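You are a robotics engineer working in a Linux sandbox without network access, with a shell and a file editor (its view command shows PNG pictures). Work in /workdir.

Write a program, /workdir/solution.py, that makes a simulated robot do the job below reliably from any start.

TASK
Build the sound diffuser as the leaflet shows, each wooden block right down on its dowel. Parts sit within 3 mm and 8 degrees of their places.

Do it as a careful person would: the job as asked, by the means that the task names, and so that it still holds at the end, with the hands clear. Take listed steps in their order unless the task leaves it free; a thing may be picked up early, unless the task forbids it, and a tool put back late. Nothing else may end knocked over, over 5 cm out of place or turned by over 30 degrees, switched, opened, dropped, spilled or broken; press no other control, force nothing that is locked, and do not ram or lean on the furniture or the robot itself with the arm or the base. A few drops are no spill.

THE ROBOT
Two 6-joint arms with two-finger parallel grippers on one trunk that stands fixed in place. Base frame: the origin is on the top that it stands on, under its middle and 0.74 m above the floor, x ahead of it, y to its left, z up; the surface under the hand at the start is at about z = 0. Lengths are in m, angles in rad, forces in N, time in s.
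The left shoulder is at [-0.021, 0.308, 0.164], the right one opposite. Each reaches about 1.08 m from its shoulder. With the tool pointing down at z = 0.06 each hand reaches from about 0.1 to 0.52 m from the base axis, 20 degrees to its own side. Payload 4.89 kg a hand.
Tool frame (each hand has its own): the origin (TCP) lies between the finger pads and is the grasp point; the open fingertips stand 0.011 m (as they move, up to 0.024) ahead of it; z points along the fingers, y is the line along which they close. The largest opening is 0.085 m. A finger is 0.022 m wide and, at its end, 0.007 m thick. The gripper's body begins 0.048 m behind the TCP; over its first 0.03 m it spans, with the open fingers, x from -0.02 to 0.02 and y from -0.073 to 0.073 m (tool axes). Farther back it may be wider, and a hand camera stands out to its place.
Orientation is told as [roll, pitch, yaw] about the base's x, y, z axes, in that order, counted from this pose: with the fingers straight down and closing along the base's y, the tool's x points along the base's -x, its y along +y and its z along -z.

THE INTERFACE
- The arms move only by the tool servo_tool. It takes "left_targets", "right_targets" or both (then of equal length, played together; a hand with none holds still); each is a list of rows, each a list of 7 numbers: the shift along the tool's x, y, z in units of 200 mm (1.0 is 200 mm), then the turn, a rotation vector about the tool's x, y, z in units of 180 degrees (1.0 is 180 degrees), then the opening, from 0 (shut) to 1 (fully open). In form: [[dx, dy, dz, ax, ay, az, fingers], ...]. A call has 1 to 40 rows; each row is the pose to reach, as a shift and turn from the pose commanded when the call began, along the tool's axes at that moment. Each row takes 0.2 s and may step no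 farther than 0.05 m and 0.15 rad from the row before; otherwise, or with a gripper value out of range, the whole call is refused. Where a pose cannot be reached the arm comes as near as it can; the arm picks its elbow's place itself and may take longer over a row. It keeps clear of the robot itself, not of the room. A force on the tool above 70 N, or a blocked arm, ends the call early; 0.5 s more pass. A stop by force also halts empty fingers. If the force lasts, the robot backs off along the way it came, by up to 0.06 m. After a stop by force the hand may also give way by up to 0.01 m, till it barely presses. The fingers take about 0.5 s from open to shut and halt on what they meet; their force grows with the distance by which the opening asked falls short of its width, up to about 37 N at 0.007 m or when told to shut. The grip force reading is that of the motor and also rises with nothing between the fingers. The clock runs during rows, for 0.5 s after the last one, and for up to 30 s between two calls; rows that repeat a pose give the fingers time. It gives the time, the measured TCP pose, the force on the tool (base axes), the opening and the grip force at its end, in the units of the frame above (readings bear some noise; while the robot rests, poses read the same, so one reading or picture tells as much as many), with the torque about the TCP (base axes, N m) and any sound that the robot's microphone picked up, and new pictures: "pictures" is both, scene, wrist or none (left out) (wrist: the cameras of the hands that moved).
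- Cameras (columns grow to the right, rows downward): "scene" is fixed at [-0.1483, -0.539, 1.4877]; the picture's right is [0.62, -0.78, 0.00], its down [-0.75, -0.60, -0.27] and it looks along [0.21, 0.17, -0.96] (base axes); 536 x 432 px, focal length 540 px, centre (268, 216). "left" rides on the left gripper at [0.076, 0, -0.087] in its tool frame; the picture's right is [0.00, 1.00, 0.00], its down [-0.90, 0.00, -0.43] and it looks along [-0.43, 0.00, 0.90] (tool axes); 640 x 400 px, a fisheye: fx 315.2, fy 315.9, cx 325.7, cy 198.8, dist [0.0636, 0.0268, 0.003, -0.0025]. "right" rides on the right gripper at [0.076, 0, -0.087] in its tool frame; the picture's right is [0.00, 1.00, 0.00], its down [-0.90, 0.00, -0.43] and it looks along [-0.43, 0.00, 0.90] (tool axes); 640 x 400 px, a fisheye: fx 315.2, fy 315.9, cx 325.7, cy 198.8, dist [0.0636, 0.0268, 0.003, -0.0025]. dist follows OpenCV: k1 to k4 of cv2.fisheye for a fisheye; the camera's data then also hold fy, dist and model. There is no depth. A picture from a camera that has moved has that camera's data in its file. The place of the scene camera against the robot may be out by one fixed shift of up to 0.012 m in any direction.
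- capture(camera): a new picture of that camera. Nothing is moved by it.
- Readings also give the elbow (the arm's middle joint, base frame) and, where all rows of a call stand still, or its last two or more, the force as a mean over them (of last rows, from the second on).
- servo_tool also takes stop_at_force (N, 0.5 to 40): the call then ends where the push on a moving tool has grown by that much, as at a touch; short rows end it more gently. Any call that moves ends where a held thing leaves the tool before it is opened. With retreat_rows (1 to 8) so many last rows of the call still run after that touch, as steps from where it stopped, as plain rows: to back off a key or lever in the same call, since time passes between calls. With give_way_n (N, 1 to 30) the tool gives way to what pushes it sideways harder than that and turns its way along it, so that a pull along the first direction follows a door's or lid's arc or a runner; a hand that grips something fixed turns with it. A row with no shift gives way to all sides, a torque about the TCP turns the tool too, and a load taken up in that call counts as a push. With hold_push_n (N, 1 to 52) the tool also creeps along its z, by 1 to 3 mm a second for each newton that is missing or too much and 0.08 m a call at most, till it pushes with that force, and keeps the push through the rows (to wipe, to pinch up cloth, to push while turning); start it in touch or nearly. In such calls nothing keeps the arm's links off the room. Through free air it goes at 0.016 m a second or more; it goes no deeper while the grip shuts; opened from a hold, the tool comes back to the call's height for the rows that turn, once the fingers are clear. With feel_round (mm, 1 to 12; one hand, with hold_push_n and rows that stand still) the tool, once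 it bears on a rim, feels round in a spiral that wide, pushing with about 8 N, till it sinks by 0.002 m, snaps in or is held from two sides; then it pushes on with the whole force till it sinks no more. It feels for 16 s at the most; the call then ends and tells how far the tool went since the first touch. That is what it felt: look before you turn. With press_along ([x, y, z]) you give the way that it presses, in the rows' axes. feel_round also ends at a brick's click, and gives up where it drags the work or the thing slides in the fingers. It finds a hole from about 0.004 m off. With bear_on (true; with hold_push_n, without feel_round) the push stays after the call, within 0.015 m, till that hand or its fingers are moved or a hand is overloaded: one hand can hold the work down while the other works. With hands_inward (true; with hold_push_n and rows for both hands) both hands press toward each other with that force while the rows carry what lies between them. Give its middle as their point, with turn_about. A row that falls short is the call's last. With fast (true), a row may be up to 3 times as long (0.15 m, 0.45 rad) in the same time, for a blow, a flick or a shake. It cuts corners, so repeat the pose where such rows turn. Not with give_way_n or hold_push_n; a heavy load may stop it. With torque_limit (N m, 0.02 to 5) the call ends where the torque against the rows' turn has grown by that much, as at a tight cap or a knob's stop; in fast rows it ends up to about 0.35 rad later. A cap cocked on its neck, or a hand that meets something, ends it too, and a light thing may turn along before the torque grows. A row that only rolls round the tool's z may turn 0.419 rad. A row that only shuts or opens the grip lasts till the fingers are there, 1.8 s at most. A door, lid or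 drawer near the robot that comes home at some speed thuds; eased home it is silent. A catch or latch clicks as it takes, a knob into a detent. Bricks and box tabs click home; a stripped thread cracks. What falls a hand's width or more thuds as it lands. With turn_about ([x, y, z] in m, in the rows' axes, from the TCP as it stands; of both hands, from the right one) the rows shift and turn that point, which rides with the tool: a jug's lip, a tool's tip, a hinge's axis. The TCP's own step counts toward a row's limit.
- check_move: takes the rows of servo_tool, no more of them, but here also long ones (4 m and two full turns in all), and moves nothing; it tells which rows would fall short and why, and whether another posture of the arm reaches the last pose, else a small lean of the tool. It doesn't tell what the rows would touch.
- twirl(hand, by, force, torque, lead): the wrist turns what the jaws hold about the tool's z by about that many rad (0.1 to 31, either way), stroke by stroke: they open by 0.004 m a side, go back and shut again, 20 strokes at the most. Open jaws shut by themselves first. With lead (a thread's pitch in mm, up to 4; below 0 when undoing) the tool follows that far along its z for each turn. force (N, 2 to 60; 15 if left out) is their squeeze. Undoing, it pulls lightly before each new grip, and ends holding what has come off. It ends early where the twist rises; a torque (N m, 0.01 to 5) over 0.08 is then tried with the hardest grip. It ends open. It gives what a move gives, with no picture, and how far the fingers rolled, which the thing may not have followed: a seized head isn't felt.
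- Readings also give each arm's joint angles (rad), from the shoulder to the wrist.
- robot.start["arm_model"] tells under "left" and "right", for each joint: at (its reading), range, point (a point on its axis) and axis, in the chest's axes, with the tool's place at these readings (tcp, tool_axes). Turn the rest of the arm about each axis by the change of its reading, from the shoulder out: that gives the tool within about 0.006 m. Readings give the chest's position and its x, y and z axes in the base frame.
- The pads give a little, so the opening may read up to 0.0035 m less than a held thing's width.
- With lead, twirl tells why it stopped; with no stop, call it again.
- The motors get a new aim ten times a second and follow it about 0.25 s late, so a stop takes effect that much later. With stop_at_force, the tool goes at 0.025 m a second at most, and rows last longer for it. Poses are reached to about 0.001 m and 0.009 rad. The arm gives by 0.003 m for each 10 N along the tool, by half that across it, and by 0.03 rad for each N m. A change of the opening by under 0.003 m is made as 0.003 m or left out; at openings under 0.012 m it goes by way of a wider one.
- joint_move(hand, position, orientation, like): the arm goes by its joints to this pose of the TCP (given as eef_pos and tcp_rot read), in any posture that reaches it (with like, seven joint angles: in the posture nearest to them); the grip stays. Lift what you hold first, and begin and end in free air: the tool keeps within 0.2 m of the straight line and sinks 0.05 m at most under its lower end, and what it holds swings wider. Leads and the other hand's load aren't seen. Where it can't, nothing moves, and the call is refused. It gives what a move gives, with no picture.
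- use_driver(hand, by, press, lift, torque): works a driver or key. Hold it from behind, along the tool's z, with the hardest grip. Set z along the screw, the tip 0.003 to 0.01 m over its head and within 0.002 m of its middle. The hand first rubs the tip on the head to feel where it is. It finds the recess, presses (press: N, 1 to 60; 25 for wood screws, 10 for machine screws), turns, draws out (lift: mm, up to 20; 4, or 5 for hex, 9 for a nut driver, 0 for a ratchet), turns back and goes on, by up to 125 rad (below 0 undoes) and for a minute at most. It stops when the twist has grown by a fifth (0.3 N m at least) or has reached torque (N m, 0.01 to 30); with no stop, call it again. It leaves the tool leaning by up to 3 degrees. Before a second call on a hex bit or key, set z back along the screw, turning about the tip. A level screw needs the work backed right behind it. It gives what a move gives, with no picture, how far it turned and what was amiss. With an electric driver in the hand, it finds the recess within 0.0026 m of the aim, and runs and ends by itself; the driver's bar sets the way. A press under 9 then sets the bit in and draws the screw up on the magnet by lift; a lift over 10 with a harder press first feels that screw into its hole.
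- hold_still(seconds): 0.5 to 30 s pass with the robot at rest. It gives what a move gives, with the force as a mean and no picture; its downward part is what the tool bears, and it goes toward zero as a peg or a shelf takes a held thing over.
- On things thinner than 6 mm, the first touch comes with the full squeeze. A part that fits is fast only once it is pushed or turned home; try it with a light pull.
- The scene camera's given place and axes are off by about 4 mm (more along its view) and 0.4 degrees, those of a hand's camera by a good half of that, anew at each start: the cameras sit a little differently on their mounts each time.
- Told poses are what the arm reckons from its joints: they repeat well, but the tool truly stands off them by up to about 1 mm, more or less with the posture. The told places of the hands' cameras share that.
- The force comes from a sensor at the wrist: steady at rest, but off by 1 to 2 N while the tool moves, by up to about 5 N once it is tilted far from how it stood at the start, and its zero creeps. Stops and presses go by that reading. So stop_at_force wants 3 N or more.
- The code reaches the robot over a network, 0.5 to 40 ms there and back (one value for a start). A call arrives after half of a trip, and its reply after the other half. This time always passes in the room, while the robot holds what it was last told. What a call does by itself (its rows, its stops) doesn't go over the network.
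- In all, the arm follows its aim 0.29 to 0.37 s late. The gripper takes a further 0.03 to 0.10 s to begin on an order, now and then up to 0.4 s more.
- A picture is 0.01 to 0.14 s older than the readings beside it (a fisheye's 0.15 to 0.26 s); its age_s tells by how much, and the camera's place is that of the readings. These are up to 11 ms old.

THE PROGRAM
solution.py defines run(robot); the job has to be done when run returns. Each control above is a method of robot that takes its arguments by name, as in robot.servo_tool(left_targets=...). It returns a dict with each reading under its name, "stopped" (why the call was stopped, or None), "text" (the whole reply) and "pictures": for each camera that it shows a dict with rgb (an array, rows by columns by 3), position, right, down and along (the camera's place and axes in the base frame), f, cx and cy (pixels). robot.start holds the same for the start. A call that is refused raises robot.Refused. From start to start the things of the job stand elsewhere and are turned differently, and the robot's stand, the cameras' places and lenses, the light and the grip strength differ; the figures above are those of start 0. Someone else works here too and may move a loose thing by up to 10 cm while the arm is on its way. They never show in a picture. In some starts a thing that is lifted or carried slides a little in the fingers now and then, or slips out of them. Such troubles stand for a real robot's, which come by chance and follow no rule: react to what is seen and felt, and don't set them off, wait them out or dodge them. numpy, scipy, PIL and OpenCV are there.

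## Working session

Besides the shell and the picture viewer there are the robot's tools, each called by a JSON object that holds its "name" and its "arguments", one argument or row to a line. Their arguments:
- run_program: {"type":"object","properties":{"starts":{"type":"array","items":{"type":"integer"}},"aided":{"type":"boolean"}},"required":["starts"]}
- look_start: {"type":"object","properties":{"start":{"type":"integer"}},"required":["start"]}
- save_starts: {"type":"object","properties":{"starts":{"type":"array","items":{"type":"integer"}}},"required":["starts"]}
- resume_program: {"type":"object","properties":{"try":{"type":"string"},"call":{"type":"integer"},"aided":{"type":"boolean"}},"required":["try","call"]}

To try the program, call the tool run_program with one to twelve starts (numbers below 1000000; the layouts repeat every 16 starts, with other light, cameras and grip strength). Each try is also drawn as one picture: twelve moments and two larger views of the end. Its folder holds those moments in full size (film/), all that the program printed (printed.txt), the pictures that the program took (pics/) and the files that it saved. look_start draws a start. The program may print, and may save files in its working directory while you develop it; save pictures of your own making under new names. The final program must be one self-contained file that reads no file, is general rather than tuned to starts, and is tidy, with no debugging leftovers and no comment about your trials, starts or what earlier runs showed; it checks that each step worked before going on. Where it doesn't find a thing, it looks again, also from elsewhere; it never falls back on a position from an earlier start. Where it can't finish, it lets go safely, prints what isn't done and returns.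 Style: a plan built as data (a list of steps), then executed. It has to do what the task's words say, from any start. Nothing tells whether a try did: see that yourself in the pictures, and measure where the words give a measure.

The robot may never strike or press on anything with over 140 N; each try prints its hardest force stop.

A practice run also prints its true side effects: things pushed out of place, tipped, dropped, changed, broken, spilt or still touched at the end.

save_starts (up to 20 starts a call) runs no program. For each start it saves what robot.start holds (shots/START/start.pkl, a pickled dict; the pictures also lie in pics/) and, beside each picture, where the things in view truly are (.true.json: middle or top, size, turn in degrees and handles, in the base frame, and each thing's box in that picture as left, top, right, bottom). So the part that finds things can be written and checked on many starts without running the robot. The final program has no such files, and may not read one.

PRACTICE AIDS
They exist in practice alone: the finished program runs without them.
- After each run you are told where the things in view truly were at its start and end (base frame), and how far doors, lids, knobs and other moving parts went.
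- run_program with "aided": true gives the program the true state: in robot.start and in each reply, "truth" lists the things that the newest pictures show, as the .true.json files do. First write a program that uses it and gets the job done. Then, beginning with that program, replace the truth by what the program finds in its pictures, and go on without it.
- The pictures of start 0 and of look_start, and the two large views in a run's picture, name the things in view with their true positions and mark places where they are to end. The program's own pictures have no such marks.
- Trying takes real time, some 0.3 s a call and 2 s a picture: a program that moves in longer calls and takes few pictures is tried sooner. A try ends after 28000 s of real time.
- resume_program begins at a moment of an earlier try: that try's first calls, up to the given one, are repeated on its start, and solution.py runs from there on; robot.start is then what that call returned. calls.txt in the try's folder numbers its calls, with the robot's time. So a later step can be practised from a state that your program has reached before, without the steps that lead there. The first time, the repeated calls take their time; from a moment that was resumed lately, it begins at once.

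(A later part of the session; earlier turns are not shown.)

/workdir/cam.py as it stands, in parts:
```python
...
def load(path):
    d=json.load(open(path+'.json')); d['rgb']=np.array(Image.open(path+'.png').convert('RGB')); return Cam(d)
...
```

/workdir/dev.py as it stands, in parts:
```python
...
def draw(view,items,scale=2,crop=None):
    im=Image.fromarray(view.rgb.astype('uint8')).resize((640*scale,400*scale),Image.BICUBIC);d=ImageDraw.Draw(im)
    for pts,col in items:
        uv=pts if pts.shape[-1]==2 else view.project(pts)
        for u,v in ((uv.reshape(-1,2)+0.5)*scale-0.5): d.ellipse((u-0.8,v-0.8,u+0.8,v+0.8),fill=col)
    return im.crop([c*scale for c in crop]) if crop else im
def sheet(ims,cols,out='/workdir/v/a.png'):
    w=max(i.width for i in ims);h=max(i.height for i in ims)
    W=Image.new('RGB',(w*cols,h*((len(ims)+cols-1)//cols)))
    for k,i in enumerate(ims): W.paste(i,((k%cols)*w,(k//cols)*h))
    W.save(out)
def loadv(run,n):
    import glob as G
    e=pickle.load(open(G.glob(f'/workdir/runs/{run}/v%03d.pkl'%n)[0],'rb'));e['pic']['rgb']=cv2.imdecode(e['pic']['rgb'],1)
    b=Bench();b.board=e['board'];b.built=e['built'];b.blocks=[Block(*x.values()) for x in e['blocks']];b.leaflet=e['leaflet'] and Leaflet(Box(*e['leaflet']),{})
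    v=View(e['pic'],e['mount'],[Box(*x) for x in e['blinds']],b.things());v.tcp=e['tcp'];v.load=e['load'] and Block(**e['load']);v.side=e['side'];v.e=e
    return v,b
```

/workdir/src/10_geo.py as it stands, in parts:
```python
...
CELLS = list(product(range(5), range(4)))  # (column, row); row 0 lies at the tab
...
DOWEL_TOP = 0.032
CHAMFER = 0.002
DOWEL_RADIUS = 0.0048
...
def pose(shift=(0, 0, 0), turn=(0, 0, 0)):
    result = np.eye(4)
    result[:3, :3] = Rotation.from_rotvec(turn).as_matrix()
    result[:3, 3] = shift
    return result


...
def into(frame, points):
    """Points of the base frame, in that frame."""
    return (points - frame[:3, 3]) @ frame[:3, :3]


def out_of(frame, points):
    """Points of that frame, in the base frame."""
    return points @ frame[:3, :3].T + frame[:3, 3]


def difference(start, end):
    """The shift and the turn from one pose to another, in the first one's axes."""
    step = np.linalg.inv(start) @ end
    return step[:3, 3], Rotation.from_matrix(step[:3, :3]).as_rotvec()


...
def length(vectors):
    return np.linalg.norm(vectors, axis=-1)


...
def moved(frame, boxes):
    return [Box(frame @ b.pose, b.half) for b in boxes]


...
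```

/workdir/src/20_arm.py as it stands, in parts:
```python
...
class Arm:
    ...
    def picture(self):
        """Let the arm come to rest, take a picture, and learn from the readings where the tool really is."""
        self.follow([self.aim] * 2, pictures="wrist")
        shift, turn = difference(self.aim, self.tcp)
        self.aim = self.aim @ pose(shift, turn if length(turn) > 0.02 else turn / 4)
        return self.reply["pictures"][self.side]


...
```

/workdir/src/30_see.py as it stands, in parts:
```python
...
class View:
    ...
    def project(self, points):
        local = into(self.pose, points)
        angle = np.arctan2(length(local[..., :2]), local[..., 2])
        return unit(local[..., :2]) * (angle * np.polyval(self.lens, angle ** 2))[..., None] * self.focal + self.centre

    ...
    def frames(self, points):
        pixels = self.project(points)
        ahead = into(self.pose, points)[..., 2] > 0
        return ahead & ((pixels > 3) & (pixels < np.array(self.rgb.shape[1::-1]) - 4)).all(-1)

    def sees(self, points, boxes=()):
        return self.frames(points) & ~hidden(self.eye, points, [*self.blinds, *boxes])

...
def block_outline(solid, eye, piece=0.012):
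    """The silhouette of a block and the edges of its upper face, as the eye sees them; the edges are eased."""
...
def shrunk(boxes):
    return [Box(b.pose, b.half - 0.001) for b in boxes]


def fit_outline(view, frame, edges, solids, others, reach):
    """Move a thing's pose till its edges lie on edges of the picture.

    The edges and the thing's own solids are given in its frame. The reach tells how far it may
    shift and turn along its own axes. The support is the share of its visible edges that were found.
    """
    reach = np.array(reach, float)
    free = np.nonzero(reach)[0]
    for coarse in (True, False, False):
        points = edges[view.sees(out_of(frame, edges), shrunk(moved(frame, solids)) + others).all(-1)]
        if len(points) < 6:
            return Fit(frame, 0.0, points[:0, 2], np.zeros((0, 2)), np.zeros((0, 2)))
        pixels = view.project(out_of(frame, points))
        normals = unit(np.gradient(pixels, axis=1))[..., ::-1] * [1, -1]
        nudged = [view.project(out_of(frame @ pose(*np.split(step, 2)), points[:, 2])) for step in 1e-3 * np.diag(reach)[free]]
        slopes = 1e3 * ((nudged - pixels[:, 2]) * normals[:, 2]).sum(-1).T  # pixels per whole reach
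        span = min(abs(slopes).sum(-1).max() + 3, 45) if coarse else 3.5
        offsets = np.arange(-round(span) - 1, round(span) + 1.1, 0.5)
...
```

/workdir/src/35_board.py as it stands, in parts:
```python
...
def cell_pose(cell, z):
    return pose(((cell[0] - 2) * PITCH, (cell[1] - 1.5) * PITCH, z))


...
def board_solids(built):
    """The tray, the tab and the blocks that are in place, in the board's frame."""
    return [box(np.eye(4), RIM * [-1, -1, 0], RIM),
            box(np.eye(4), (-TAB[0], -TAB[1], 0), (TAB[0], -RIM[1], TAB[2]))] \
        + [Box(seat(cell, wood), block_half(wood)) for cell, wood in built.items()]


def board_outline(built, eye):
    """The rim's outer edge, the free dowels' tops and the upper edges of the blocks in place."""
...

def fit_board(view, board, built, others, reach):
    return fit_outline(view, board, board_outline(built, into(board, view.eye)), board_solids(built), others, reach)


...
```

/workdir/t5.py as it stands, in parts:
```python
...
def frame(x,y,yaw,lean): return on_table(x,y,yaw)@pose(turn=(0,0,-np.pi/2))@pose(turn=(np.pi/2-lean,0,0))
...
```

```bash
cd /workdir; grep -v "EXP\|fit_block" runs/010_start9/log.txt | cut -c1-150 | sed -n 1,200p | awk 'NR>28' | head -90
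```

```text
  89.0   view 8 right (0.4585 -0.6525 0.3569 y60.1) cpu 4
  89.0 leaflet (0.5973 -0.3732 0.0922 y-85.8) mpcwc wmpmw cwcpm pmwcp
  95.2   view 9 right (0.3629 -0.3784 0.2927 y149.9) cpu 5
  95.2    new ['c (0.151 -0.132) 0.89/0.49', 'm (0.072 -0.612) 0.85/0.54', 'w (0.394 -0.492) 0.82/0.38', 'm (0.152 -0.208) 0.82/0.47', 'm (0.161 -0.50
  95.2    lacking [2, 2, 3, 2] missing []
 104.0   view 10 right (0.3571 -0.6583 0.2917 y29.9) cpu 7
 104.0    new ['w (0.399 -0.584) 0.87/0.36', 'w (0.362 -0.654) 0.79/0.35', 'p (0.285 -0.692) 0.76/0.38', 'p (0.315 -0.572) 0.74/0.38']
 104.0    lacking [2, 2, 1, 0] missing []
 118.0   view 11 right (0.3003 0.0092 0.3029 y-90.1) cpu 10
 118.0    new ['m (0.102 0.074) 0.86/0.45', 'c (0.301 0.121) 0.86/0.41', 'm (0.113 -0.004) 0.86/0.43', 'p (0.373 0.055) 0.77/0.39']
 118.0    lacking [0, 1, 0, 0] missing []
 125.5   view 12 right (-0.0122 -0.3423 0.2924 y0.1) cpu 12
 125.5    lacking [0, 1, 0, 0] missing []
 135.1   view 13 right (0.2019 -0.7057 0.2920 y-149.7) cpu 13
 135.1    new ['c (0.209 -0.757) 0.94/0.38']
 135.1    lacking [0, 0, 0, 0] missing []
 135.1 PICK right maple (0.0698 -0.6141 0.0150 y23.8) tilt -0.4 -> (1, 3) (0.3815 -0.2782 0.0330 y91.9)
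 141.5   view 14 right (0.0653 -0.6169 0.1783 y-156.4) cpu 15
 148.3   view 15 right (0.0656 -0.6156 0.0708 y-156.4) cpu 16
 151.0    lower True h 0.0000 dz -0.6 [0.4, -0.6, 1.1] {}
 159.3   view 16 right (0.3812 -0.2833 0.1955 y-88.4) cpu 16
 159.3     fit_board [0.6 0.6 0.0 mm 0 0 1 mrad] 0.97 90
 167.0    lower True h -0.0015 dz 0.5 [-2.4, -1.1, 7.6] {'force': 18}
 169.0   view 17 right (0.3824 -0.2844 0.0754 y-88.4) cpu 16
 169.0     fit_board [-0.8 -0.1 0.0 mm 0 0 -1 mrad] 0.77 60
 171.8    stop (0.3833 -0.2832 0.0635 y-88.4) [0.1, -0.3, 0.8] 0.0402 stopped in row 2 (right hand): the force on the tool changed by as much as was a
 171.8    lower False h -0.0015 dz 11.7 [0.1, -0.3, 0.8] {'force': 18, 'give_way_n': 2}
 173.8   view 18 right (0.3832 -0.2835 0.0887 y-88.4) cpu 16
 173.8     fit_board [0.2 0.4 0.0 mm 0 0 -3 mrad] 0.82 74
 177.2    stop (0.3831 -0.2838 0.0621 y-88.4) [-0.1, -0.5, 0.0] 0.0402 stopped in row 2 (right hand): the force on the tool changed by as much as was 
 177.2    lower False h -0.0015 dz 11.3 [-0.1, -0.5, 0.0] {'force': 18}
 179.2   view 19 right (0.3826 -0.2832 0.0873 y-88.4) cpu 16
 179.2     fit_board [-0.5 -0.0 0.0 mm 0 0 1 mrad] 0.80 69
 182.6    lower True h -0.0015 dz 0.8 [-2.2, -2.0, 9.5] {'force': 18, 'give_way_n': 2}
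 184.6   view 20 right (0.3825 -0.2833 0.0734 y-88.3) cpu 17
 184.6     fit_board [-0.8 -0.1 0.0 mm 0 0 7 mrad] 0.65 53
 187.6    lower True h -0.0015 dz 0.5 [-0.6, -0.7, 6.6] {'force': 18}
 189.6   view 21 right (0.3809 -0.2824 0.0730 y-87.8) cpu 17
 189.6     fit_board [-1.2 -1.2 0.0 mm 0 0 8 mrad] 0.69 56
 192.6    lower True h -0.0015 dz 0.7 [-1.3, -0.9, 7.3] {'force': 18, 'give_way_n': 2}
 194.7   view 22 right (0.3798 -0.2813 0.0728 y-87.5) cpu 17
 194.7     fit_board [-0.7 -0.8 0.0 mm 0 0 8 mrad] 0.70 57
 197.7    lower True h -0.0015 dz 0.4 [-0.3, 2.8, 7.6] {'force': 18}
 199.7   view 23 right (0.3791 -0.2823 0.0721 y-87.1) cpu 17
 199.7     fit_board [0.5 -0.5 0.0 mm 0 0 -2 mrad] 0.61 50
 202.7    lower True h -0.0015 dz 0.6 [-3.3, 0.6, 8.4] {'force': 18, 'give_way_n': 2}
 204.7   view 24 right (0.3793 -0.2829 0.0728 y-87.1) cpu 17
 204.7     fit_board [0.5 -0.0 0.0 mm 0 0 -2 mrad] 0.70 57
 207.6    stop (0.3811 -0.2813 0.0611 y-87.1) [0.0, -0.1, 1.0] 0.0402 stopped in row 2 (right hand): the force on the tool changed by as much as was a
 207.6    lower False h -0.0015 dz 12.2 [0.0, -0.1, 1.0] {'force': 18}
 209.6   view 25 right (0.3823 -0.2816 0.0865 y-87.1) cpu 17
 209.6     fit_board [0.2 0.3 0.0 mm 0 0 -2 mrad] 0.69 60
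 212.9    stop (0.3807 -0.2822 0.0594 y-87.4) [-0.5, 0.2, 0.2] 0.0402 stopped in row 2 (right hand): the force on the tool changed by as much as was a
 212.9    lower False h -0.0015 dz 11.4 [-0.5, 0.2, 0.2] {'force': 18, 'give_way_n': 2}
 214.9   view 26 right (0.3807 -0.2822 0.0850 y-87.4) cpu 17
 214.9     fit_board [0.0 1.0 0.0 mm 0 0 -3 mrad] 0.71 62
 218.2    stop (0.3808 -0.2794 0.0598 y-87.8) [-0.1, -0.6, 0.1] 0.0402 stopped in row 2 (right hand): the force on the tool changed by as much as was 
 218.2    lower False h -0.0015 dz 13.5 [-0.1, -0.6, 0.1] {'force': 18}
 220.2   view 27 right (0.3804 -0.2794 0.0848 y-87.8) cpu 17
 220.2     fit_board [0.1 -0.2 0.0 mm 0 0 0 mrad] 0.73 65
 223.9    stop (0.3811 -0.2823 0.0543 y-88.2) [0.2, -0.1, 0.2] 0.0402 stopped in row 2 (right hand): the force on the tool changed by as much as was a
 223.9    lower False h -0.0015 dz 13.9 [0.2, -0.1, 0.2] {'force': 18, 'give_way_n': 2}
 225.9   view 28 right (0.3811 -0.2825 0.0798 y-88.2) cpu 17
 225.9     fit_board [-0.2 0.2 0.0 mm 0 0 -0 mrad] 0.61 57
 228.8   view 29 right (0.3809 -0.2868 0.0600 y-88.3) cpu 17
 228.8     fit_board [-0.3 -0.2 0.0 mm 0 0 4 mrad] 0.58 49
 230.6    stop (0.3811 -0.2874 0.0483 y-88.1) [-1.4, 0.1, 3.6] 0.0402 stopped in row 2 (right hand): the force on the tool changed by as much as was a
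 230.6    lower False h -0.0015 dz 10.9 [-1.4, 0.1, 3.6] {'force': 18.0, 'give_way_n': 2}
 234.9   view 30 right (0.3805 -0.2806 0.1956 y-87.3) cpu 17
 234.9     fit_board [0.8 0.8 0.0 mm 0 0 -4 mrad] 0.98 91
 243.7    stop (0.3810 -0.2885 0.0479 y-88.5) [-0.6, 1.0, 3.6] 0.0402 stopped in row 2 (right hand): the force on the tool changed by as much as was a
 243.7    lower False h -0.0015 dz 10.5 [-0.6, 1.0, 3.6] {'force': 18}
 247.6   view 31 right (0.3811 -0.2885 0.0728 y-88.7) cpu 18
 247.6     fit_board [-0.4 -0.6 0.0 mm 0 0 -2 mrad] 0.53 54
 250.7    stop (0.3816 -0.2881 0.0481 y-88.5) [-0.9, 0.5, 2.5] 0.0402 stopped in row 2 (right hand): the force on the tool changed by as much as was a
 250.7    lower False h -0.0015 dz 10.5 [-0.9, 0.5, 2.5] {'force': 18, 'give_way_n': 2}
 252.7   view 32 right (0.3814 -0.2878 0.0727 y-88.7) cpu 18
 252.7     fit_board [-0.4 -0.3 0.0 mm 0 0 -2 mrad] 0.55 54
 256.0    stop (0.3817 -0.2873 0.0493 y-88.6) [-0.1, -0.2, 0.5] 0.0402 stopped in row 2 (right hand): the force on the tool changed by as much as was 
 256.0    lower False h -0.0015 dz 12.2 [-0.1, -0.2, 0.5] {'force': 18}
 258.0   view 33 right (0.3820 -0.2861 0.0745 y-88.6) cpu 18
 258.0     fit_board [-0.4 -0.2 0.0 mm 0 0 -3 mrad] 0.57 55
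 261.2    stop (0.3811 -0.2883 0.0480 y-88.2) [-0.8, 0.3, 2.9] 0.0402 stopped in row 2 (right hand): the force on the tool changed by as much as was a
 261.2    lower False h -0.0015 dz 11.9 [-0.8, 0.3, 2.9] {'force': 18, 'give_way_n': 2}
 263.2   view 34 right (0.3808 -0.2884 0.0726 y-88.3) cpu 18
 263.2     fit_board [0.1 -0.1 0.0 mm 0 0 -0 mrad] 0.53 52
 266.5    stop (0.3814 -0.2891 0.0477 y-88.3) [-1.4, 3.4, 3.7] 0.0402 stopped in row 2 (right hand): the force on the tool changed by as much as was a
 266.5    lower False h -0.0015 dz 11.7 [-1.4, 3.4, 3.7] {'force': 18}
 268.5   view 35 right (0.3804 -0.2907 0.0723 y-88.5) cpu 18
 268.5     fit_board [0.9 0.2 0.0 mm 0 0 -3 mrad] 0.57 59
```

```bash
cd /workdir; grep -v "EXP\|fit_block" runs/010_start9/log.txt | cut -c1-170 | awk '$1>290' | grep -n "stop\|!\|board \|PICK" | grep -v "changed by as much\|fit_board" | head -40; grep "fit_board" runs/010_start9/log.txt | awk '$1>290' | head -30 | cut -c1-70; cat > t21.py <<'E'
exec(open('dev.py').read())
def show(run,n,crop=None,scale=1):
    v,b=loadv(run,n);items=[]
    if b.board is not None:
        others=[x.solid for x in b.blocks]+(moved(v.tcp,[v.load.solid]) if v.load else [])
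        f=fit_board(v,b.board,b.built,others,(0.004, 0.004, 0, 0, 0, 0.02))
        E=board_outline(b.built,into(f.pose,v.eye));E=E[v.sees(out_of(f.pose,E),shrunk(moved(f.pose,board_solids(b.built)))+others).all(-1)]
        items+=[(out_of(f.pose,E[:,2]),'red'),(f.pixels,'lime')]
    if v.load: items.append((block_outline(moved(v.tcp,[v.load.solid])[0],v.eye),'cyan'))
    for x in b.blocks:
        p=block_outline(x.solid,v.eye);p=p[v.frames(p).all(-1)]
        if len(p): items.append((p[:,::2],'magenta' if x.doubtful else 'yellow'))
    im=draw(v,items,scale,crop);ImageDraw.Draw(im).text((4,4),f'{run} {n}',fill='white');return im
if __name__=='__main__':
    sc=int(sys.argv[1]);run=sys.argv[2]
    sheet([show(run,int(n),None,sc) for n in sys.argv[3:]],2 if sc==1 else 1)
E
python3 t21.py 2 010_start9 21
```

```text
5: 297.9    stop (0.3820 -0.2894 0.0497 y-88.5) [0.1, 0.4, 2.4] 0.0402 stopped in row 2 (right hand): the force on the tool passed its limit at 92 N (the readings are from 
25: 319.8 board (0.3208 -0.3262 0.0000 y-89.3)
58: 372.6    stop (0.3820 -0.2943 0.0560 y-90.1) [0.3, 1.1, 2.6] 0.0402 stopped in row 2 (right hand): the force on the tool passed its limit at 87 N (the readings are from 
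62: 377.8    stop (0.3843 -0.2907 0.0539 y-91.4) [-0.8, 1.0, 1.2] 0.0402 stopped in row 2 (right hand): the force on the tool passed its limit at 70 N (the readings are from
66: 383.2    stop (0.3841 -0.2946 0.0499 y-92.1) [-0.6, 0.5, 0.2] 0.0402 stopped in row 2 (right hand): the force on the tool passed its limit at 87 N (the readings are from
70: 388.5    stop (0.3824 -0.2924 0.0423 y-92.3) [4.9, -7.5, -14.3] 0.0402 stopped in row 2 (right hand): the force on the tool passed its limit at 93 N (the readings are fr
72: 389.2    stop (0.3823 -0.2907 0.0442 y-91.2) [-0.7, -0.8, -0.3] 0.0402 stopped in row 1 (right hand): the force on the tool passed its limit at 75 N (the readings are fr
85: 401.5 board (0.3194 -0.3509 0.0000 y-97.6)
90: 415.4    stop (0.3863 -0.3305 0.0606 y-100.3) [-0.6, -0.1, 0.9] 0.0402 stopped in row 2 (right hand): the force on the tool passed its limit at 70 N (the readings are fr
102: 426.5    stop (0.3868 -0.3299 0.0552 y-100.1) [-1.3, 0.6, 2.1] 0.0402 stopped in row 2 (right hand): the force on the tool passed its limit at 70 N (the readings are fro
126: 447.9    stop (0.3859 -0.3342 0.0543 y-99.9) [0.1, 0.1, 0.8] 0.0402 stopped in row 2 (right hand): the force on the tool passed its limit at 88 N (the readings are from 
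138: 458.9    stop (0.3885 -0.3322 0.0555 y-100.5) [-1.0, -0.7, 0.8] 0.0402 stopped in row 2 (right hand): the force on the tool passed its limit at 70 N (the readings are fr
168: 493.6 board (0.2991 -0.4281 0.0000 y-130.6)
169: 493.6   ! insert the dowel is out of reach
173: 509.1   ! put_down the spot for the block is not free
174: 509.1   ! free_hand the spot for the block is not free
 294.7     fit_board [-0.4 -0.0 0.0 mm 0 0 1 mrad] 0.57 57
 299.9     fit_board [3.2 -0.1 0.0 mm 0 0 -22 mrad] 0.48 46
 305.1     fit_board [4.2 -0.4 0.0 mm 0 0 -27 mrad] 0.56 53
 308.0     fit_board [-1.0 -0.1 0.0 mm 0 0 -3 mrad] 0.49 47
 315.1     fit_board [-0.0 -0.0 0.0 mm 0 0 0 mrad] 0.00 0
 315.1     fit_board [-5.6 -5.8 0.0 mm 0 0 -73 mrad] 0.18 19
 319.8     fit_board [-1.3 0.2 0.0 mm 0 0 -66 mrad] 0.20 5
 319.8     fit_board [0.7 0.3 0.0 mm 0 0 11 mrad] 0.95 147
 319.8     fit_board [7.2 3.1 0.0 mm 0 0 -38 mrad] 0.18 5
 319.8     fit_board [0.7 -0.7 0.0 mm 0 0 11 mrad] 0.95 147
 319.8     fit_board [8.4 2.7 0.0 mm 0 0 -44 mrad] 0.14 4
 319.8     fit_board [2.1 -0.9 0.0 mm 0 0 -3 mrad] 0.95 147
 326.6     fit_board [0.4 -0.9 0.0 mm 0 0 0 mrad] 0.98 91
 337.5     fit_board [-1.0 -0.7 0.0 mm 0 0 1 mrad] 0.46 46
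 342.9     fit_board [-0.7 -0.5 0.0 mm 0 0 1 mrad] 0.46 46
 348.3     fit_board [-1.4 -0.2 0.0 mm 0 0 4 mrad] 0.54 54
 353.5     fit_board [-0.7 -0.4 0.0 mm 0 0 1 mrad] 0.50 50
 358.8     fit_board [-1.1 -0.6 0.0 mm 0 0 3 mrad] 0.58 58
 364.1     fit_board [0.1 0.3 0.0 mm 0 0 -1 mrad] 0.50 50
 369.4     fit_board [0.2 -0.0 0.0 mm 0 0 -1 mrad] 0.51 52
 374.7     fit_board [-1.8 -0.5 0.0 mm 0 0 -11 mrad] 0.20 19
 379.9     fit_board [-0.1 2.1 0.0 mm 0 0 -30 mrad] 0.27 24
 385.2     fit_board [0.1 0.5 0.0 mm 0 0 -5 mrad] 0.18 18
 390.3     fit_board [-2.8 0.1 0.0 mm 0 0 4 mrad] 0.11 9
 394.4     fit_board [0.5 1.0 0.0 mm 0 0 12 mrad] 0.17 17
 401.5     fit_board [-2.2 -1.5 0.0 mm 0 0 -15 mrad] 0.10 5
 401.5     fit_board [-8.0 -0.0 0.0 mm 0 0 2 mrad] 0.96 148
 401.5     fit_board [-12.3 0.9 0.0 mm 0 0 -77 mrad] 0.11 5
 401.5     fit_board [-6.8 -0.6 0.0 mm 0 0 0 mrad] 0.96 148
 406.8     fit_board [0.1 -0.4 0.0 mm 0 0 1 mrad] 1.00 93
```

View /workdir/v/a.png

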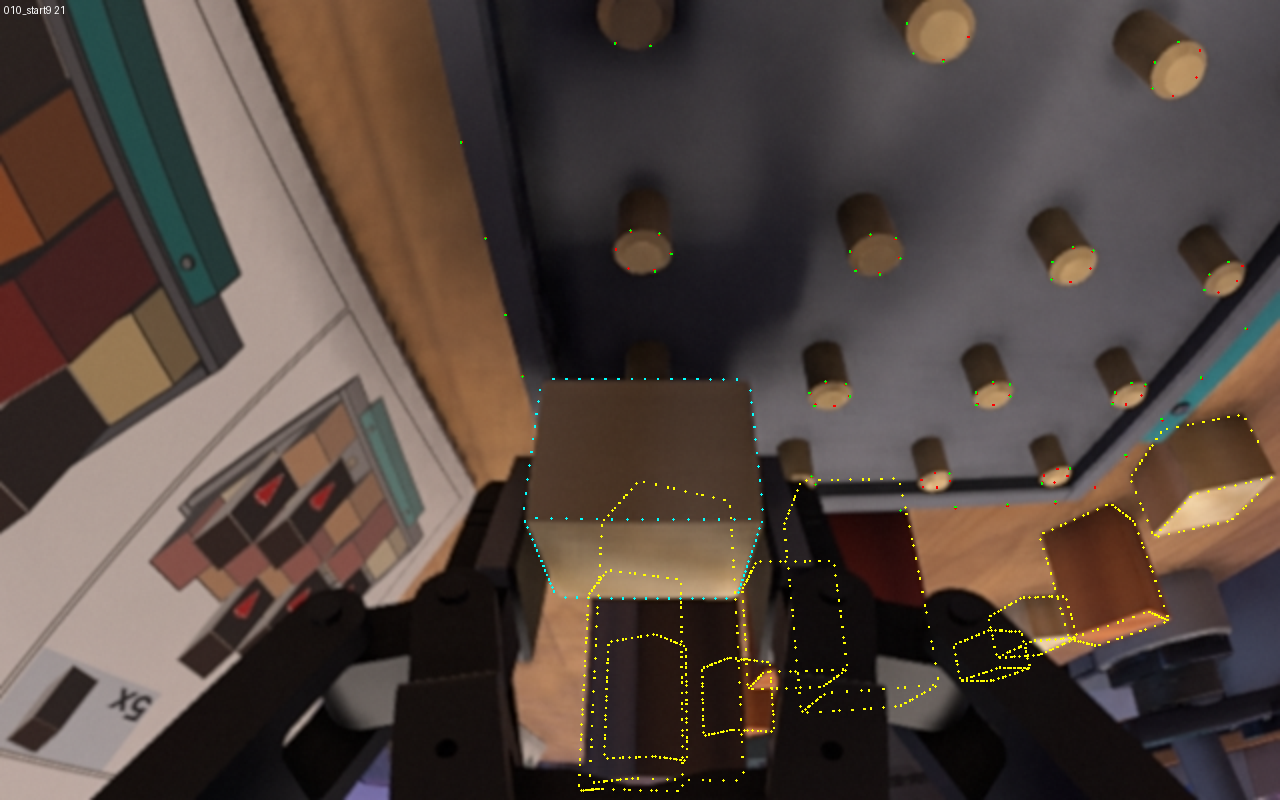

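```bash
cd /workdir; for s in 1 4; do echo == $s; grep -n "stop\|!\|board \|PICK\|not reached" runs/010_start$s/log.txt | grep -v "changed by as much\|fit_board" | cut -c1-200 | head -34; done
```

```text
== 1
10:  15.2 board (0.2731 -0.0799 0.0000 y-88.4)
45: 111.0 PICK right maple (0.0469 0.1953 0.0150 y68.8) tilt 0.0 -> (1, 3) (0.3344 -0.0321 0.0330 y-88.4)
46: 111.0   ! travel the right arm has no clear way
47: 111.0   ! pick the right arm has no clear way
48: 115.5 PICK right maple (0.0469 0.1953 0.0150 y158.8) tilt 0.0 -> (1, 3) (0.3344 -0.0321 0.0330 y-88.4)
49: 115.5   ! travel the right arm has no clear way
50: 115.5   ! pick the right arm has no clear way
51: 118.0 PICK right maple (0.0469 0.1953 0.0150 y-21.2) tilt 0.0 -> (1, 3) (0.3344 -0.0321 0.0330 y-88.4)
52: 118.0   ! travel the right arm has no clear way
53: 118.0   ! pick the right arm has no clear way
54: 121.5 PICK right maple (0.2767 0.3437 0.0150 y115.3) tilt 0.0 -> (1, 3) (0.3344 -0.0321 0.0330 y-88.4)
55: 121.5   ! travel the right arm has no clear way
56: 121.5   ! pick the right arm has no clear way
57: 123.4 PICK right maple (0.0469 0.1953 0.0150 y-21.2) tilt -0.2 -> (1, 3) (0.3344 -0.0321 0.0330 y1.6)
58: 123.4   ! travel the right arm has no clear way
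59: 123.4   ! pick the right arm has no clear way
60: 125.9 PICK right maple (0.0469 0.1953 0.0150 y68.8) tilt 0.2 -> (1, 3) (0.3344 -0.0321 0.0330 y-88.4)
61: 125.9   ! travel the right arm has no clear way
62: 125.9   ! pick the right arm has no clear way
63: 127.8 PICK right maple (0.0469 0.1953 0.0150 y158.8) tilt 0.2 -> (1, 3) (0.3344 -0.0321 0.0330 y-88.4)
64: 127.8   ! travel the right arm has no clear way
65: 127.8   ! pick the right arm has no clear way
66: 129.7 PICK right maple (0.0469 0.1953 0.0150 y158.8) tilt -0.2 -> (1, 3) (0.3344 -0.0321 0.0330 y1.6)
67: 129.7   ! travel the right arm has no clear way
68: 129.7   ! pick the right arm has no clear way
69: 131.6 PICK right maple (0.0469 0.1953 0.0150 y-21.2) tilt 0.2 -> (1, 3) (0.3344 -0.0321 0.0330 y-88.4)
70: 131.6   ! travel the right arm has no clear way
71: 131.6   ! pick the right arm has no clear way
72: 134.1 PICK right maple (0.0469 0.1953 0.0150 y-111.2) tilt 0.0 -> (1, 3) (0.3344 -0.0321 0.0330 y-88.4)
73: 134.1   ! travel the right arm has no clear way
74: 134.1   ! pick the right arm has no clear way
75: 136.7 PICK right maple (0.1595 0.0888 0.0150 y-135.3) tilt 0.0 -> (1, 3) (0.3344 -0.0321 0.0330 y-88.4)
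563: 628.7   ! insert the maple block does not go onto its dowel
568: 642.2   ! put_down the spot for the block is not free
== 4
8:  11.7 board (0.3257 -0.3252 0.0000 y-82.5)
43: 128.7 PICK right maple (0.0525 -0.6766 0.0150 y39.8) tilt -0.2 -> (1, 3) (0.3840 -0.2735 0.0330 y7.7)
116: 220.6   ! rise the right arm was held up on its way
117: 220.6   ! insert the right arm was held up on its way
123: 234.8   ! put_down the spot for the block is not free
124: 234.8   ! free_hand the spot for the block is not free
```

```bash
cd /workdir; sed -n 104,124p runs/010_start4/log.txt | cut -c1-330; sed -n 36,45p runs/010_start1/log.txt | cut -c1-200; ls runs/010_start1 | grep -v "^v"; python3 - <<'E'
import pickle,glob
W=pickle.load(open('worlds.pkl','rb'))
for f in glob.glob('runs/010_start*/world.pkl'):
    s=int(f.split('start')[1].split('/')[0]);w=pickle.load(open(f,'rb'));print(s,len(w[3]),w[0][:2,3].round(3));W[s]=w
pickle.dump(dict(sorted(W.items())),open('worlds.pkl','wb'));print(list(W))
E
```

```text
 210.7    lower False h -0.0015 dz 14.3 [2.0, -0.2, 4.6] {'force': 18}
 210.7 EXP maple 3.5 0 {'force': 18} False [-6.4 0.2 -12.9 mm 0 -2 -2 mrad] [2.0, -0.2, 4.6] t 1.2
 212.6   view 26 right (0.3818 -0.2737 0.0829 y-172.5) cpu 17
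 212.6     fit_block [-0.1 -0.1 -0.3 mm 2 -14 -3 mrad] 0.92 23
 212.6     fit_board [-0.0 -0.4 0.0 mm 0 0 0 mrad] 0.75 66
 215.9    lower False h -0.0015 dz 8.9 [6.0, -0.4, 14.0] {'force': 18, 'give_way_n': 2}
 215.9 EXP maple 3.5 0 {'force': 18, 'give_way_n': 2} False [-5.2 0.0 -7.4 mm 3 -10 -1 mrad] [6.0, -0.4, 14.0] t 1.8
 218.0   view 27 right (0.3809 -0.2738 0.0751 y-172.4) cpu 17
 218.0     fit_block [-0.6 -0.2 1.0 mm -0 11 3 mrad] 0.62 15
 218.0     fit_block [-0.6 -0.2 2.0 mm 0 84 -0 mrad] 0.78 18
 218.0     fit_board [0.3 0.3 0.0 mm 0 0 -1 mrad] 0.65 60
 219.1    lower False h 0.0220 dz 31.5 [1.8, -0.4, 1.0] {}
 220.6   ! rise the right arm was held up on its way
 220.6   ! insert the right arm was held up on its way
 226.8   view 28 right (0.0507 -0.7034 0.1780 y180.0) cpu 17
 226.8     fit_block [0.7 -0.1 -0.4 mm -0 2 -9 mrad] 0.48 11
 226.8     fit_block [-0.2 -0.3 4.2 mm -0 108 0 mrad] 0.74 14
 234.8    stop (0.0483 -0.7029 0.0250 y-180.0) [2.3, -0.6, 1.8] 0.04 stopped in row 8 (right hand): the force on the tool changed by as much as was asked; the commanded pose now lies on the row's lin []
 234.8    lower False h -0.0010 dz 4.6 [2.3, -0.6, 1.8] {}
 234.8   ! put_down the spot for the block is not free
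 234.8   ! free_hand the spot for the block is not free
  71.1    lacking [3, 3, 0, 0] missing []
  81.9   view 9 right (0.0599 0.0954 0.3020 y-89.9) cpu 10
  81.9    new ['m (0.047 0.195) 0.92/0.42', 'c (0.053 0.097) 0.91/0.38', 'm (0.159 0.089) 0.82/0.41']
  81.9    lacking [1, 2, 0, 0] missing []
  94.7   view 10 right (0.5440 -0.0481 0.3030 y60.1) cpu 13
  94.7    lacking [1, 2, 0, 0] missing []
 111.0   view 11 right (-0.0122 -0.2956 0.2917 y-0.1) cpu 15
 111.0    new ['c (0.053 -0.302) 0.92/0.38', 'c (0.259 -0.587) 0.87/0.54', 'm (0.112 -0.246) 0.85/0.41']
 111.0    lacking [0, 0, 0, 0] missing []
 111.0 PICK right maple (0.0469 0.1953 0.0150 y68.8) tilt 0.0 -> (1, 3) (0.3344 -0.0321 0.0330 y-88.4)
calls.txt
film
film.png
log.txt
pics
printed.txt
solution.py
world.pkl
13 20 [ 0.325 -0.4  ]
7 20 [ 0.308 -0.197]
4 20 [ 0.327 -0.324]
15 20 [ 0.306 -0.42 ]
3 20 [ 0.277 -0.4  ]
9 20 [ 0.32  -0.322]
8 20 [ 0.305 -0.421]
1 20 [ 0.273 -0.076]
[0, 2, 5, 6, 10, 11, 12, 14, 13, 7, 4, 15, 3, 9, 8, 1]
```

```bash
cd /workdir; grep -n " 21[0-9]\.\| 22[0-1]\." runs/010_start4/calls.txt | cut -c1-420 | tail -9; head -c 600 runs/010_start4/calls.txt
```

```text
89:89 210.7 s servo_tool
90:90 211.5 s servo_tool
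91:91 212.6 s servo_tool
92:92 214.1 s servo_tool
93:93 215.9 s servo_tool
94:94 216.9 s servo_tool
95:95 218.0 s servo_tool
96:96 219.1 s servo_tool
97:97 220.6 s servo_tool
1 1.3 s servo_tool
2 2.5 s servo_tool
3 8.0 s servo_tool
4 10.6 s servo_tool
5 11.7 s servo_tool
6 21.6 s servo_tool
7 28.1 s servo_tool
8 35.0 s servo_tool
9 37.9 s servo_tool
10 39.0 s servo_tool
11 44.4 s servo_tool
12 45.5 s servo_tool
13 48.8 s servo_tool
14 49.9 s servo_tool
15 54.2 s servo_tool
16 55.3 s servo_tool
17 61.2 s servo_tool
18 63.9 s servo_tool
19 65.0 s servo_tool
20 71.5 s servo_tool
21 73.0 s servo_tool
22 74.0 s servo_tool
23 80.1 s servo_tool
24 81.2 s servo_tool
25 83.7 s servo_tool
26 84.8 s servo_tool
27 91.7 s servo_tool
28 92.8 s servo_tool
29 100.6 s servo_tool
30
```

```bash
cd /workdir; OMP_NUM_THREADS=1 timeout 570 python3 sim.py
```

```text
0 m m m m-2 p> c-2> m-4 c c c c-2 c-6 p p p p p w w w w w-2 rows 1123 t 14
1 m m m-2 m-4 p+2> p> m-4 c c c c+2 p> c-6 p p p p p+2 w w w w w rows 1074 t 16
2 m m-2 m-2 c> m+8 p> p-2> m-4 c c-6 c c-2 c-6 p-2 p p p p w w-6 w w-4 w-6 rows 1053 t 20
3 m m-2 m-2 m-4 m+6 c c c c-4 c-4 p-2 p-2 p p-2 p-2 w-6 w w FAIL walnut (4, 1)
4 m-2 m-4 m m m-4 c c-2 c c c-6 p p p-2 p p w w w w w rows 957 t 11
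5 m m-2 m m-2 m-4 c c-2 c c-2 c-4 p p p-4 p p-4 w-4 w-6 w w-4 w-10> w-4 rows 1166 t 10
6 m m m-2 m-4 m+4 c c c c-4 c+6 p p p p p-2 w w w w w rows 851 t 10
7 m m m m m+4 c c-4 c c c-6 p p p p p w w w w w rows 911 t 10
8 m m m+4 m-2 m-2 c c-2 c c-2 c-4 p p p p p-2 w+2 w-10 w-4 w w-4 rows 864 t 9
9 m-4 m+6 m-2 m-2 m+4 c c-2 c c-2 p> c-2 p p p p p w w w w w rows 1084 t 12
10 m m m-2 mL-4> m+2 p> c-2> m-4 c c c-2 c c> c-4 p p p p p-4 w-2 w-4 w-2 w+2 w-4 rows 1399 t 16
11 m m m+2 m-2 p> p> c+2> m-4 c-2 c c c w> c-2 p p p p w> p+2 w w-2 w w+8> w w-10> w-4 rows 1207 t 20
12 m+2 m m-2 m+2 p> w> m+4 c c-4 c c+2 c-2 p p-2 p p w> p-4 w w w-2 w [rest 0.3] NOROUTE1 walnut NOROUTE1 walnut NOROUTE1 walnut NOROUTE1 walnut FAIL walnut (1, 2)
13 m m+6 m m-2 m+2 c c c c+2 c-4 p p p p p w w-2 w w w-2 rows 932 t 9
14 m m-2 m mL cL> mL-2 cL cL cL cL c-2 p p p p p w w w w w rows 1291 t 15
15 m m m-2 m-6 m-2 c c-4 c c-2 c-2 p p p p p-2 w-6 w-6 w-4 w w-4 rows 1009 t 9
```

```bash
cd /workdir; python3 - <<'E'
import re
s=open('src/30_see.py').read()
s=s.replace('''def fit_outline(view, frame, edges, solids, others, reach):
    """Move a thing's pose till its edges lie on edges of the picture.

    The edges and the thing's own solids are given in its frame. The reach tells how far it may
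    shift and turn along its own axes. The support is the share of its visible edges that were found.
    """
    reach = np.array(reach, float)
    free = np.nonzero(reach)[0]
    for coarse in (True, False, False):
''','''def fit_outline(view, frame, edges, solids, others, reach, play=0.0):
    """Move a thing's pose till its edges lie on edges of the picture.

    The edges and the thing's own solids are given in its frame. The reach tells how far to search,
    in shifts and turns along its own axes; the play adds a little freedom for the fine steps.
    The support is the share of its visible edges that were found.
    """
    for coarse in (True, False, False, False):
        reach = np.maximum(reach, 0.0 if coarse else play)
        free = np.nonzero(reach)[0]
''')
open('src/30_see.py','w').write(s)
s=open('src/35_board.py').read()
s=s.replace('''def fit_board(view, board, built, others, reach):
    return fit_outline(view, board, board_outline(built, into(board, view.eye)), board_solids(built), others, reach)''','''def fit_board(view, board, built, others, reach, play=0.0):
    return fit_outline(view, board, board_outline(built, into(board, view.eye)), board_solids(built), others, reach, play)''')
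open('src/35_board.py','w').write(s)
E
cat > t22.py <<'E'
exec(open('dev.py').read())
import re
for run in sys.argv[1:]:
    R=[]
    for f in sorted(glob.glob(f'runs/{run}/v*.pkl')):
        n=int(f[-7:-4]);v,b=loadv(run,n)
        if not v.load or b.board is None: continue
        foot=(v.tcp@v.load.pose)[:3,3].copy();foot[2]=DOWEL_TOP
        if length(into(b.board,foot)[:2])>.12: continue
        others=[x.solid for x in b.blocks]+moved(v.tcp,[v.load.solid])
        a=fit_board(v,b.board,b.built,others,(0.004, 0.004, 0, 0, 0, 0.02))
        c=fit_board(v,b.board,b.built,others,(0.004, 0.004, 0, 0, 0, 0.02),(0,0,.002,.006,.006,0))
        p=into(a.pose,foot);d=out_of(c.pose,p)-foot
        R.append((n,len(b.built),v.tcp[2,3],a.support,c.support,*(d*1e3),*(difference(a.pose,c.pose)[1][:2]*1e3)))
    R=np.array(R)
    print(run)
    for lo,hi in((0,5),(5,10),(10,15),(15,20)):
      for near in (0,1):
        r=R[(R[:,1]>=lo)&(R[:,1]<hi)&((R[:,2]<.19+(lo/5)*.025-.03)==near)]
        if len(r): print(' built',lo,'near' if near else 'far ',len(r),'support %.2f -> %.2f (min %.2f)'%(r[:,3].mean(),r[:,4].mean(),r[:,4].min()),'d mean',r[:,5:].mean(0).round(1),'sd',r[:,5:].std(0).round(1))
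E
ls runs | grep 009; python3 t22.py $(ls runs | grep 009) 010_start9 010_start4 010_start1 010_start3
```

```text
009_start0
009_start14
009_start5
009_start6Traceback (most recent call last):
  File "/workdir/t22.py", line 6, in <module>
    n=int(f[-7:-4]);v,b=loadv(run,n)
                        ~~~~~^^^^^^^
  File "<string>", line 39, in loadv
TypeError: Block.__init__() got an unexpected keyword argument 'missing'
```

```bash
cd /workdir; sed -i "s/v.load=e\['load'\] and Block(\*\*e\['load'\])/v.load=e['load'] and Block(*e['load'].values())/" dev.py;  python3 t22.py $(ls runs | grep 009) 010_start9 010_start4 010_start1 010_start3
```

```text
009_start0
 built 0 far  12 support 0.95 -> 0.96 (min 0.93) d mean [-0.   0.  -0.1  1.  -0.3] sd [0.1 0.1 0.2 4.3 1.4]
 built 0 near 12 support 0.86 -> 0.89 (min 0.84) d mean [-0.   0.1  0.2  1.5  0.3] sd [0.  0.1 0.1 1.3 1.7]
 built 5 far  10 support 0.88 -> 0.90 (min 0.83) d mean [-0.1  0.  -0.2  2.6 -2.7] sd [0.1 0.1 0.3 4.2 3.8]
 built 5 near 10 support 0.78 -> 0.81 (min 0.65) d mean [ 0.   0.1 -0.2  1.5  0.3] sd [0.1 0.1 0.2 3.8 4.5]
 built 10 far  6 support 0.90 -> 0.91 (min 0.89) d mean [ 0.1 -0.1 -0.2  1.6  0.4] sd [0.1 0.1 0.3 1.6 2.1]
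 built 10 near 6 support 0.87 -> 0.88 (min 0.80) d mean [ 0.1 -0.1 -0.1  0.3  0.6] sd [0.1 0.1 0.4 0.9 2.5]
 built 15 far  8 support 0.91 -> 0.93 (min 0.86) d mean [ 0.1  0.  -0.4  1.   0.9] sd [0.2 0.2 0.3 4.7 3. ]
 built 15 near 2 support 0.90 -> 0.92 (min 0.90) d mean [0.1 0.1 0.  3.3 2.6] sd [0.  0.1 0.1 1.7 1.3]
009_start14
 built 0 far  16 support 0.93 -> 0.94 (min 0.90) d mean [ 0.  -0.1 -0.5  2.  -2.3] sd [0.1 0.  0.2 1.3 1.1]
 built 0 near 12 support 0.90 -> 0.93 (min 0.87) d mean [-0.  -0.  -0.2  1.  -1.8] sd [0.1 0.  0.2 0.9 2.1]
009_start5
 built 0 far  11 support 0.96 -> 0.96 (min 0.91) d mean [ 0.   0.  -0.   0.7 -0.5] sd [0.1 0.1 0.2 2.  2.8]
 built 0 near 11 support 0.82 -> 0.89 (min 0.81) d mean [0.2 0.  0.4 0.2 1. ] sd [0.2 0.2 0.4 1.1 1.4]
 built 5 far  8 support 0.91 -> 0.91 (min 0.90) d mean [ 0.   0.  -0.2  2.9 -0.6] sd [0.1 0.1 0.6 2.8 2.3]
 built 5 near 8 support 0.82 -> 0.86 (min 0.82) d mean [ 0.1  0.   0.2  2.5 -0.6] sd [0.1 0.1 0.3 4.1 1.2]
 built 10 far  5 support 0.89 -> 0.91 (min 0.85) d mean [ 0.  -0.  -0.5  5.2  2.4] sd [0.1 0.3 0.5 4.1 3.2]
 built 10 near 5 support 0.87 -> 0.88 (min 0.85) d mean [ 0.1  0.  -0.4  3.6  2.7] sd [0.2 0.2 0.4 3.6 2.2]
 built 15 far  11 support 0.71 -> 0.72 (min 0.13) d mean [ 0.  -0.2 -0.3 -0.2  3.2] sd [0.2 0.2 1.  5.6 2.9]
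 built 15 near 2 support 0.91 -> 0.90 (min 0.88) d mean [-0.1 -0.   0.   2.9  1. ] sd [0.1 0.1 0.3 0.9 0.7]
009_start6
 built 0 far  14 support 0.95 -> 0.95 (min 0.91) d mean [ 0.   0.1  0.1 -1.9 -1.5] sd [0.1 0.1 0.3 2.3 3.3]
 built 0 near 14 support 0.87 -> 0.88 (min 0.81) d mean [-0.   0.   0.1 -0.7  0.3] sd [0.1 0.1 0.2 1.1 3.3]
 built 5 far  16 support 0.90 -> 0.90 (min 0.79) d mean [ 0.   0.  -0.   2.1 -0.1] sd [0.1 0.1 0.5 2.2 6.2]
 built 5 near 16 support 0.84 -> 0.88 (min 0.76) d mean [ 0.1  0.  -0.2 -2.8  1.6] sd [0.1 0.1 0.5 4.6 3.7]
 built 10 far  1 support 0.86 -> 0.86 (min 0.86) d mean [-0.   0.1  0.5 -0.4  3.2] sd [0. 0. 0. 0. 0.]
 built 10 near 1 support 0.82 -> 0.82 (min 0.82) d mean [-0.1  0.1  0.4 -1.1  3.2] sd [0. 0. 0. 0. 0.]
010_start9
 built 0 far  7 support 0.74 -> 0.74 (min 0.10) d mean [ 0.1  0.3 -0.4  1.3 -2.6] sd [0.7 0.6 1.6 3.  2.5]
 built 0 near 50 support 0.45 -> 0.51 (min 0.14) d mean [-0.  -0.2  0.1  3.1 -3.6] sd [0.4 0.8 0.3 3.2 4. ]
010_start4
 built 0 far  1 support 0.99 -> 0.99 (min 0.99) d mean [ 0.   0.  -0.2 -2.9 -2.4] sd [0. 0. 0. 0. 0.]
 built 0 near 12 support 0.74 -> 0.87 (min 0.26) d mean [-0.2  0.1  0.2 -4.5 -0.1] sd [0.1 0.1 0.1 1.6 1.2]
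010_start1
 built 0 far  6 support 0.97 -> 0.97 (min 0.94) d mean [ 0.  -0.1 -0.6 -4.8 -0.4] sd [0.  0.1 0.2 2.  1.3]
 built 0 near 78 support 0.97 -> 0.99 (min 0.96) d mean [ 0.2 -0.   0.3 -0.7  2.2] sd [0.1 0.1 0.2 1.2 1.8]
010_start3
 built 0 far  5 support 0.96 -> 0.96 (min 0.94) d mean [ 0.1  0.  -0.3 -4.3 -2. ] sd [0.  0.  0.1 0.9 1.2]
 built 0 near 23 support 0.93 -> 0.94 (min 0.85) d mean [ 0.1  0.  -0.1 -2.  -1.4] sd [0.  0.  0.2 1.8 0.9]
```

```bash
cd /workdir; cat > t23.py <<'E'
exec(open('dev.py').read())
ims=[]
for run,n in (('010_start9',21),('010_start1',20),('010_start4',20)):
    v,b=loadv(run,n)
    others=[x.solid for x in b.blocks]+moved(v.tcp,[v.load.solid])
    c=fit_board(v,b.board,b.built,others,(0.004, 0.004, 0, 0, 0, 0.02),(0,0,.002,.006,.006,0));print(c.support)
    P=[(c.pose@cell_pose(k,DOWEL_TOP))[:3,3] for k in CELLS]
    P=[p for p in P if v.sees(p[None],others)[0] and (abs(v.project(p)-[320,200])<[290,170]).all()]
    P.sort(key=lambda p:length(p-v.eye))
    a=np.linspace(0,6.28,16);ring=np.stack([np.cos(a),np.sin(a),0*a],-1)
    for p in P[:5]:
        u=v.project(p).astype(int)
        ims.append(draw(v,[(p+ring*DOWEL_RADIUS-[0,0,CHAMFER],'red'),(p+ring*.0035,'cyan'),(p+ring*DOWEL_RADIUS-[0,0,.014],'yellow')],4,(u[0]-32,u[1]-40,u[0]+32,u[1]+24)))
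sheet(ims,5)
E
python3 t23.py
```

```text
0.7283950617283951
0.9701492537313433
0.9504950495049505
```

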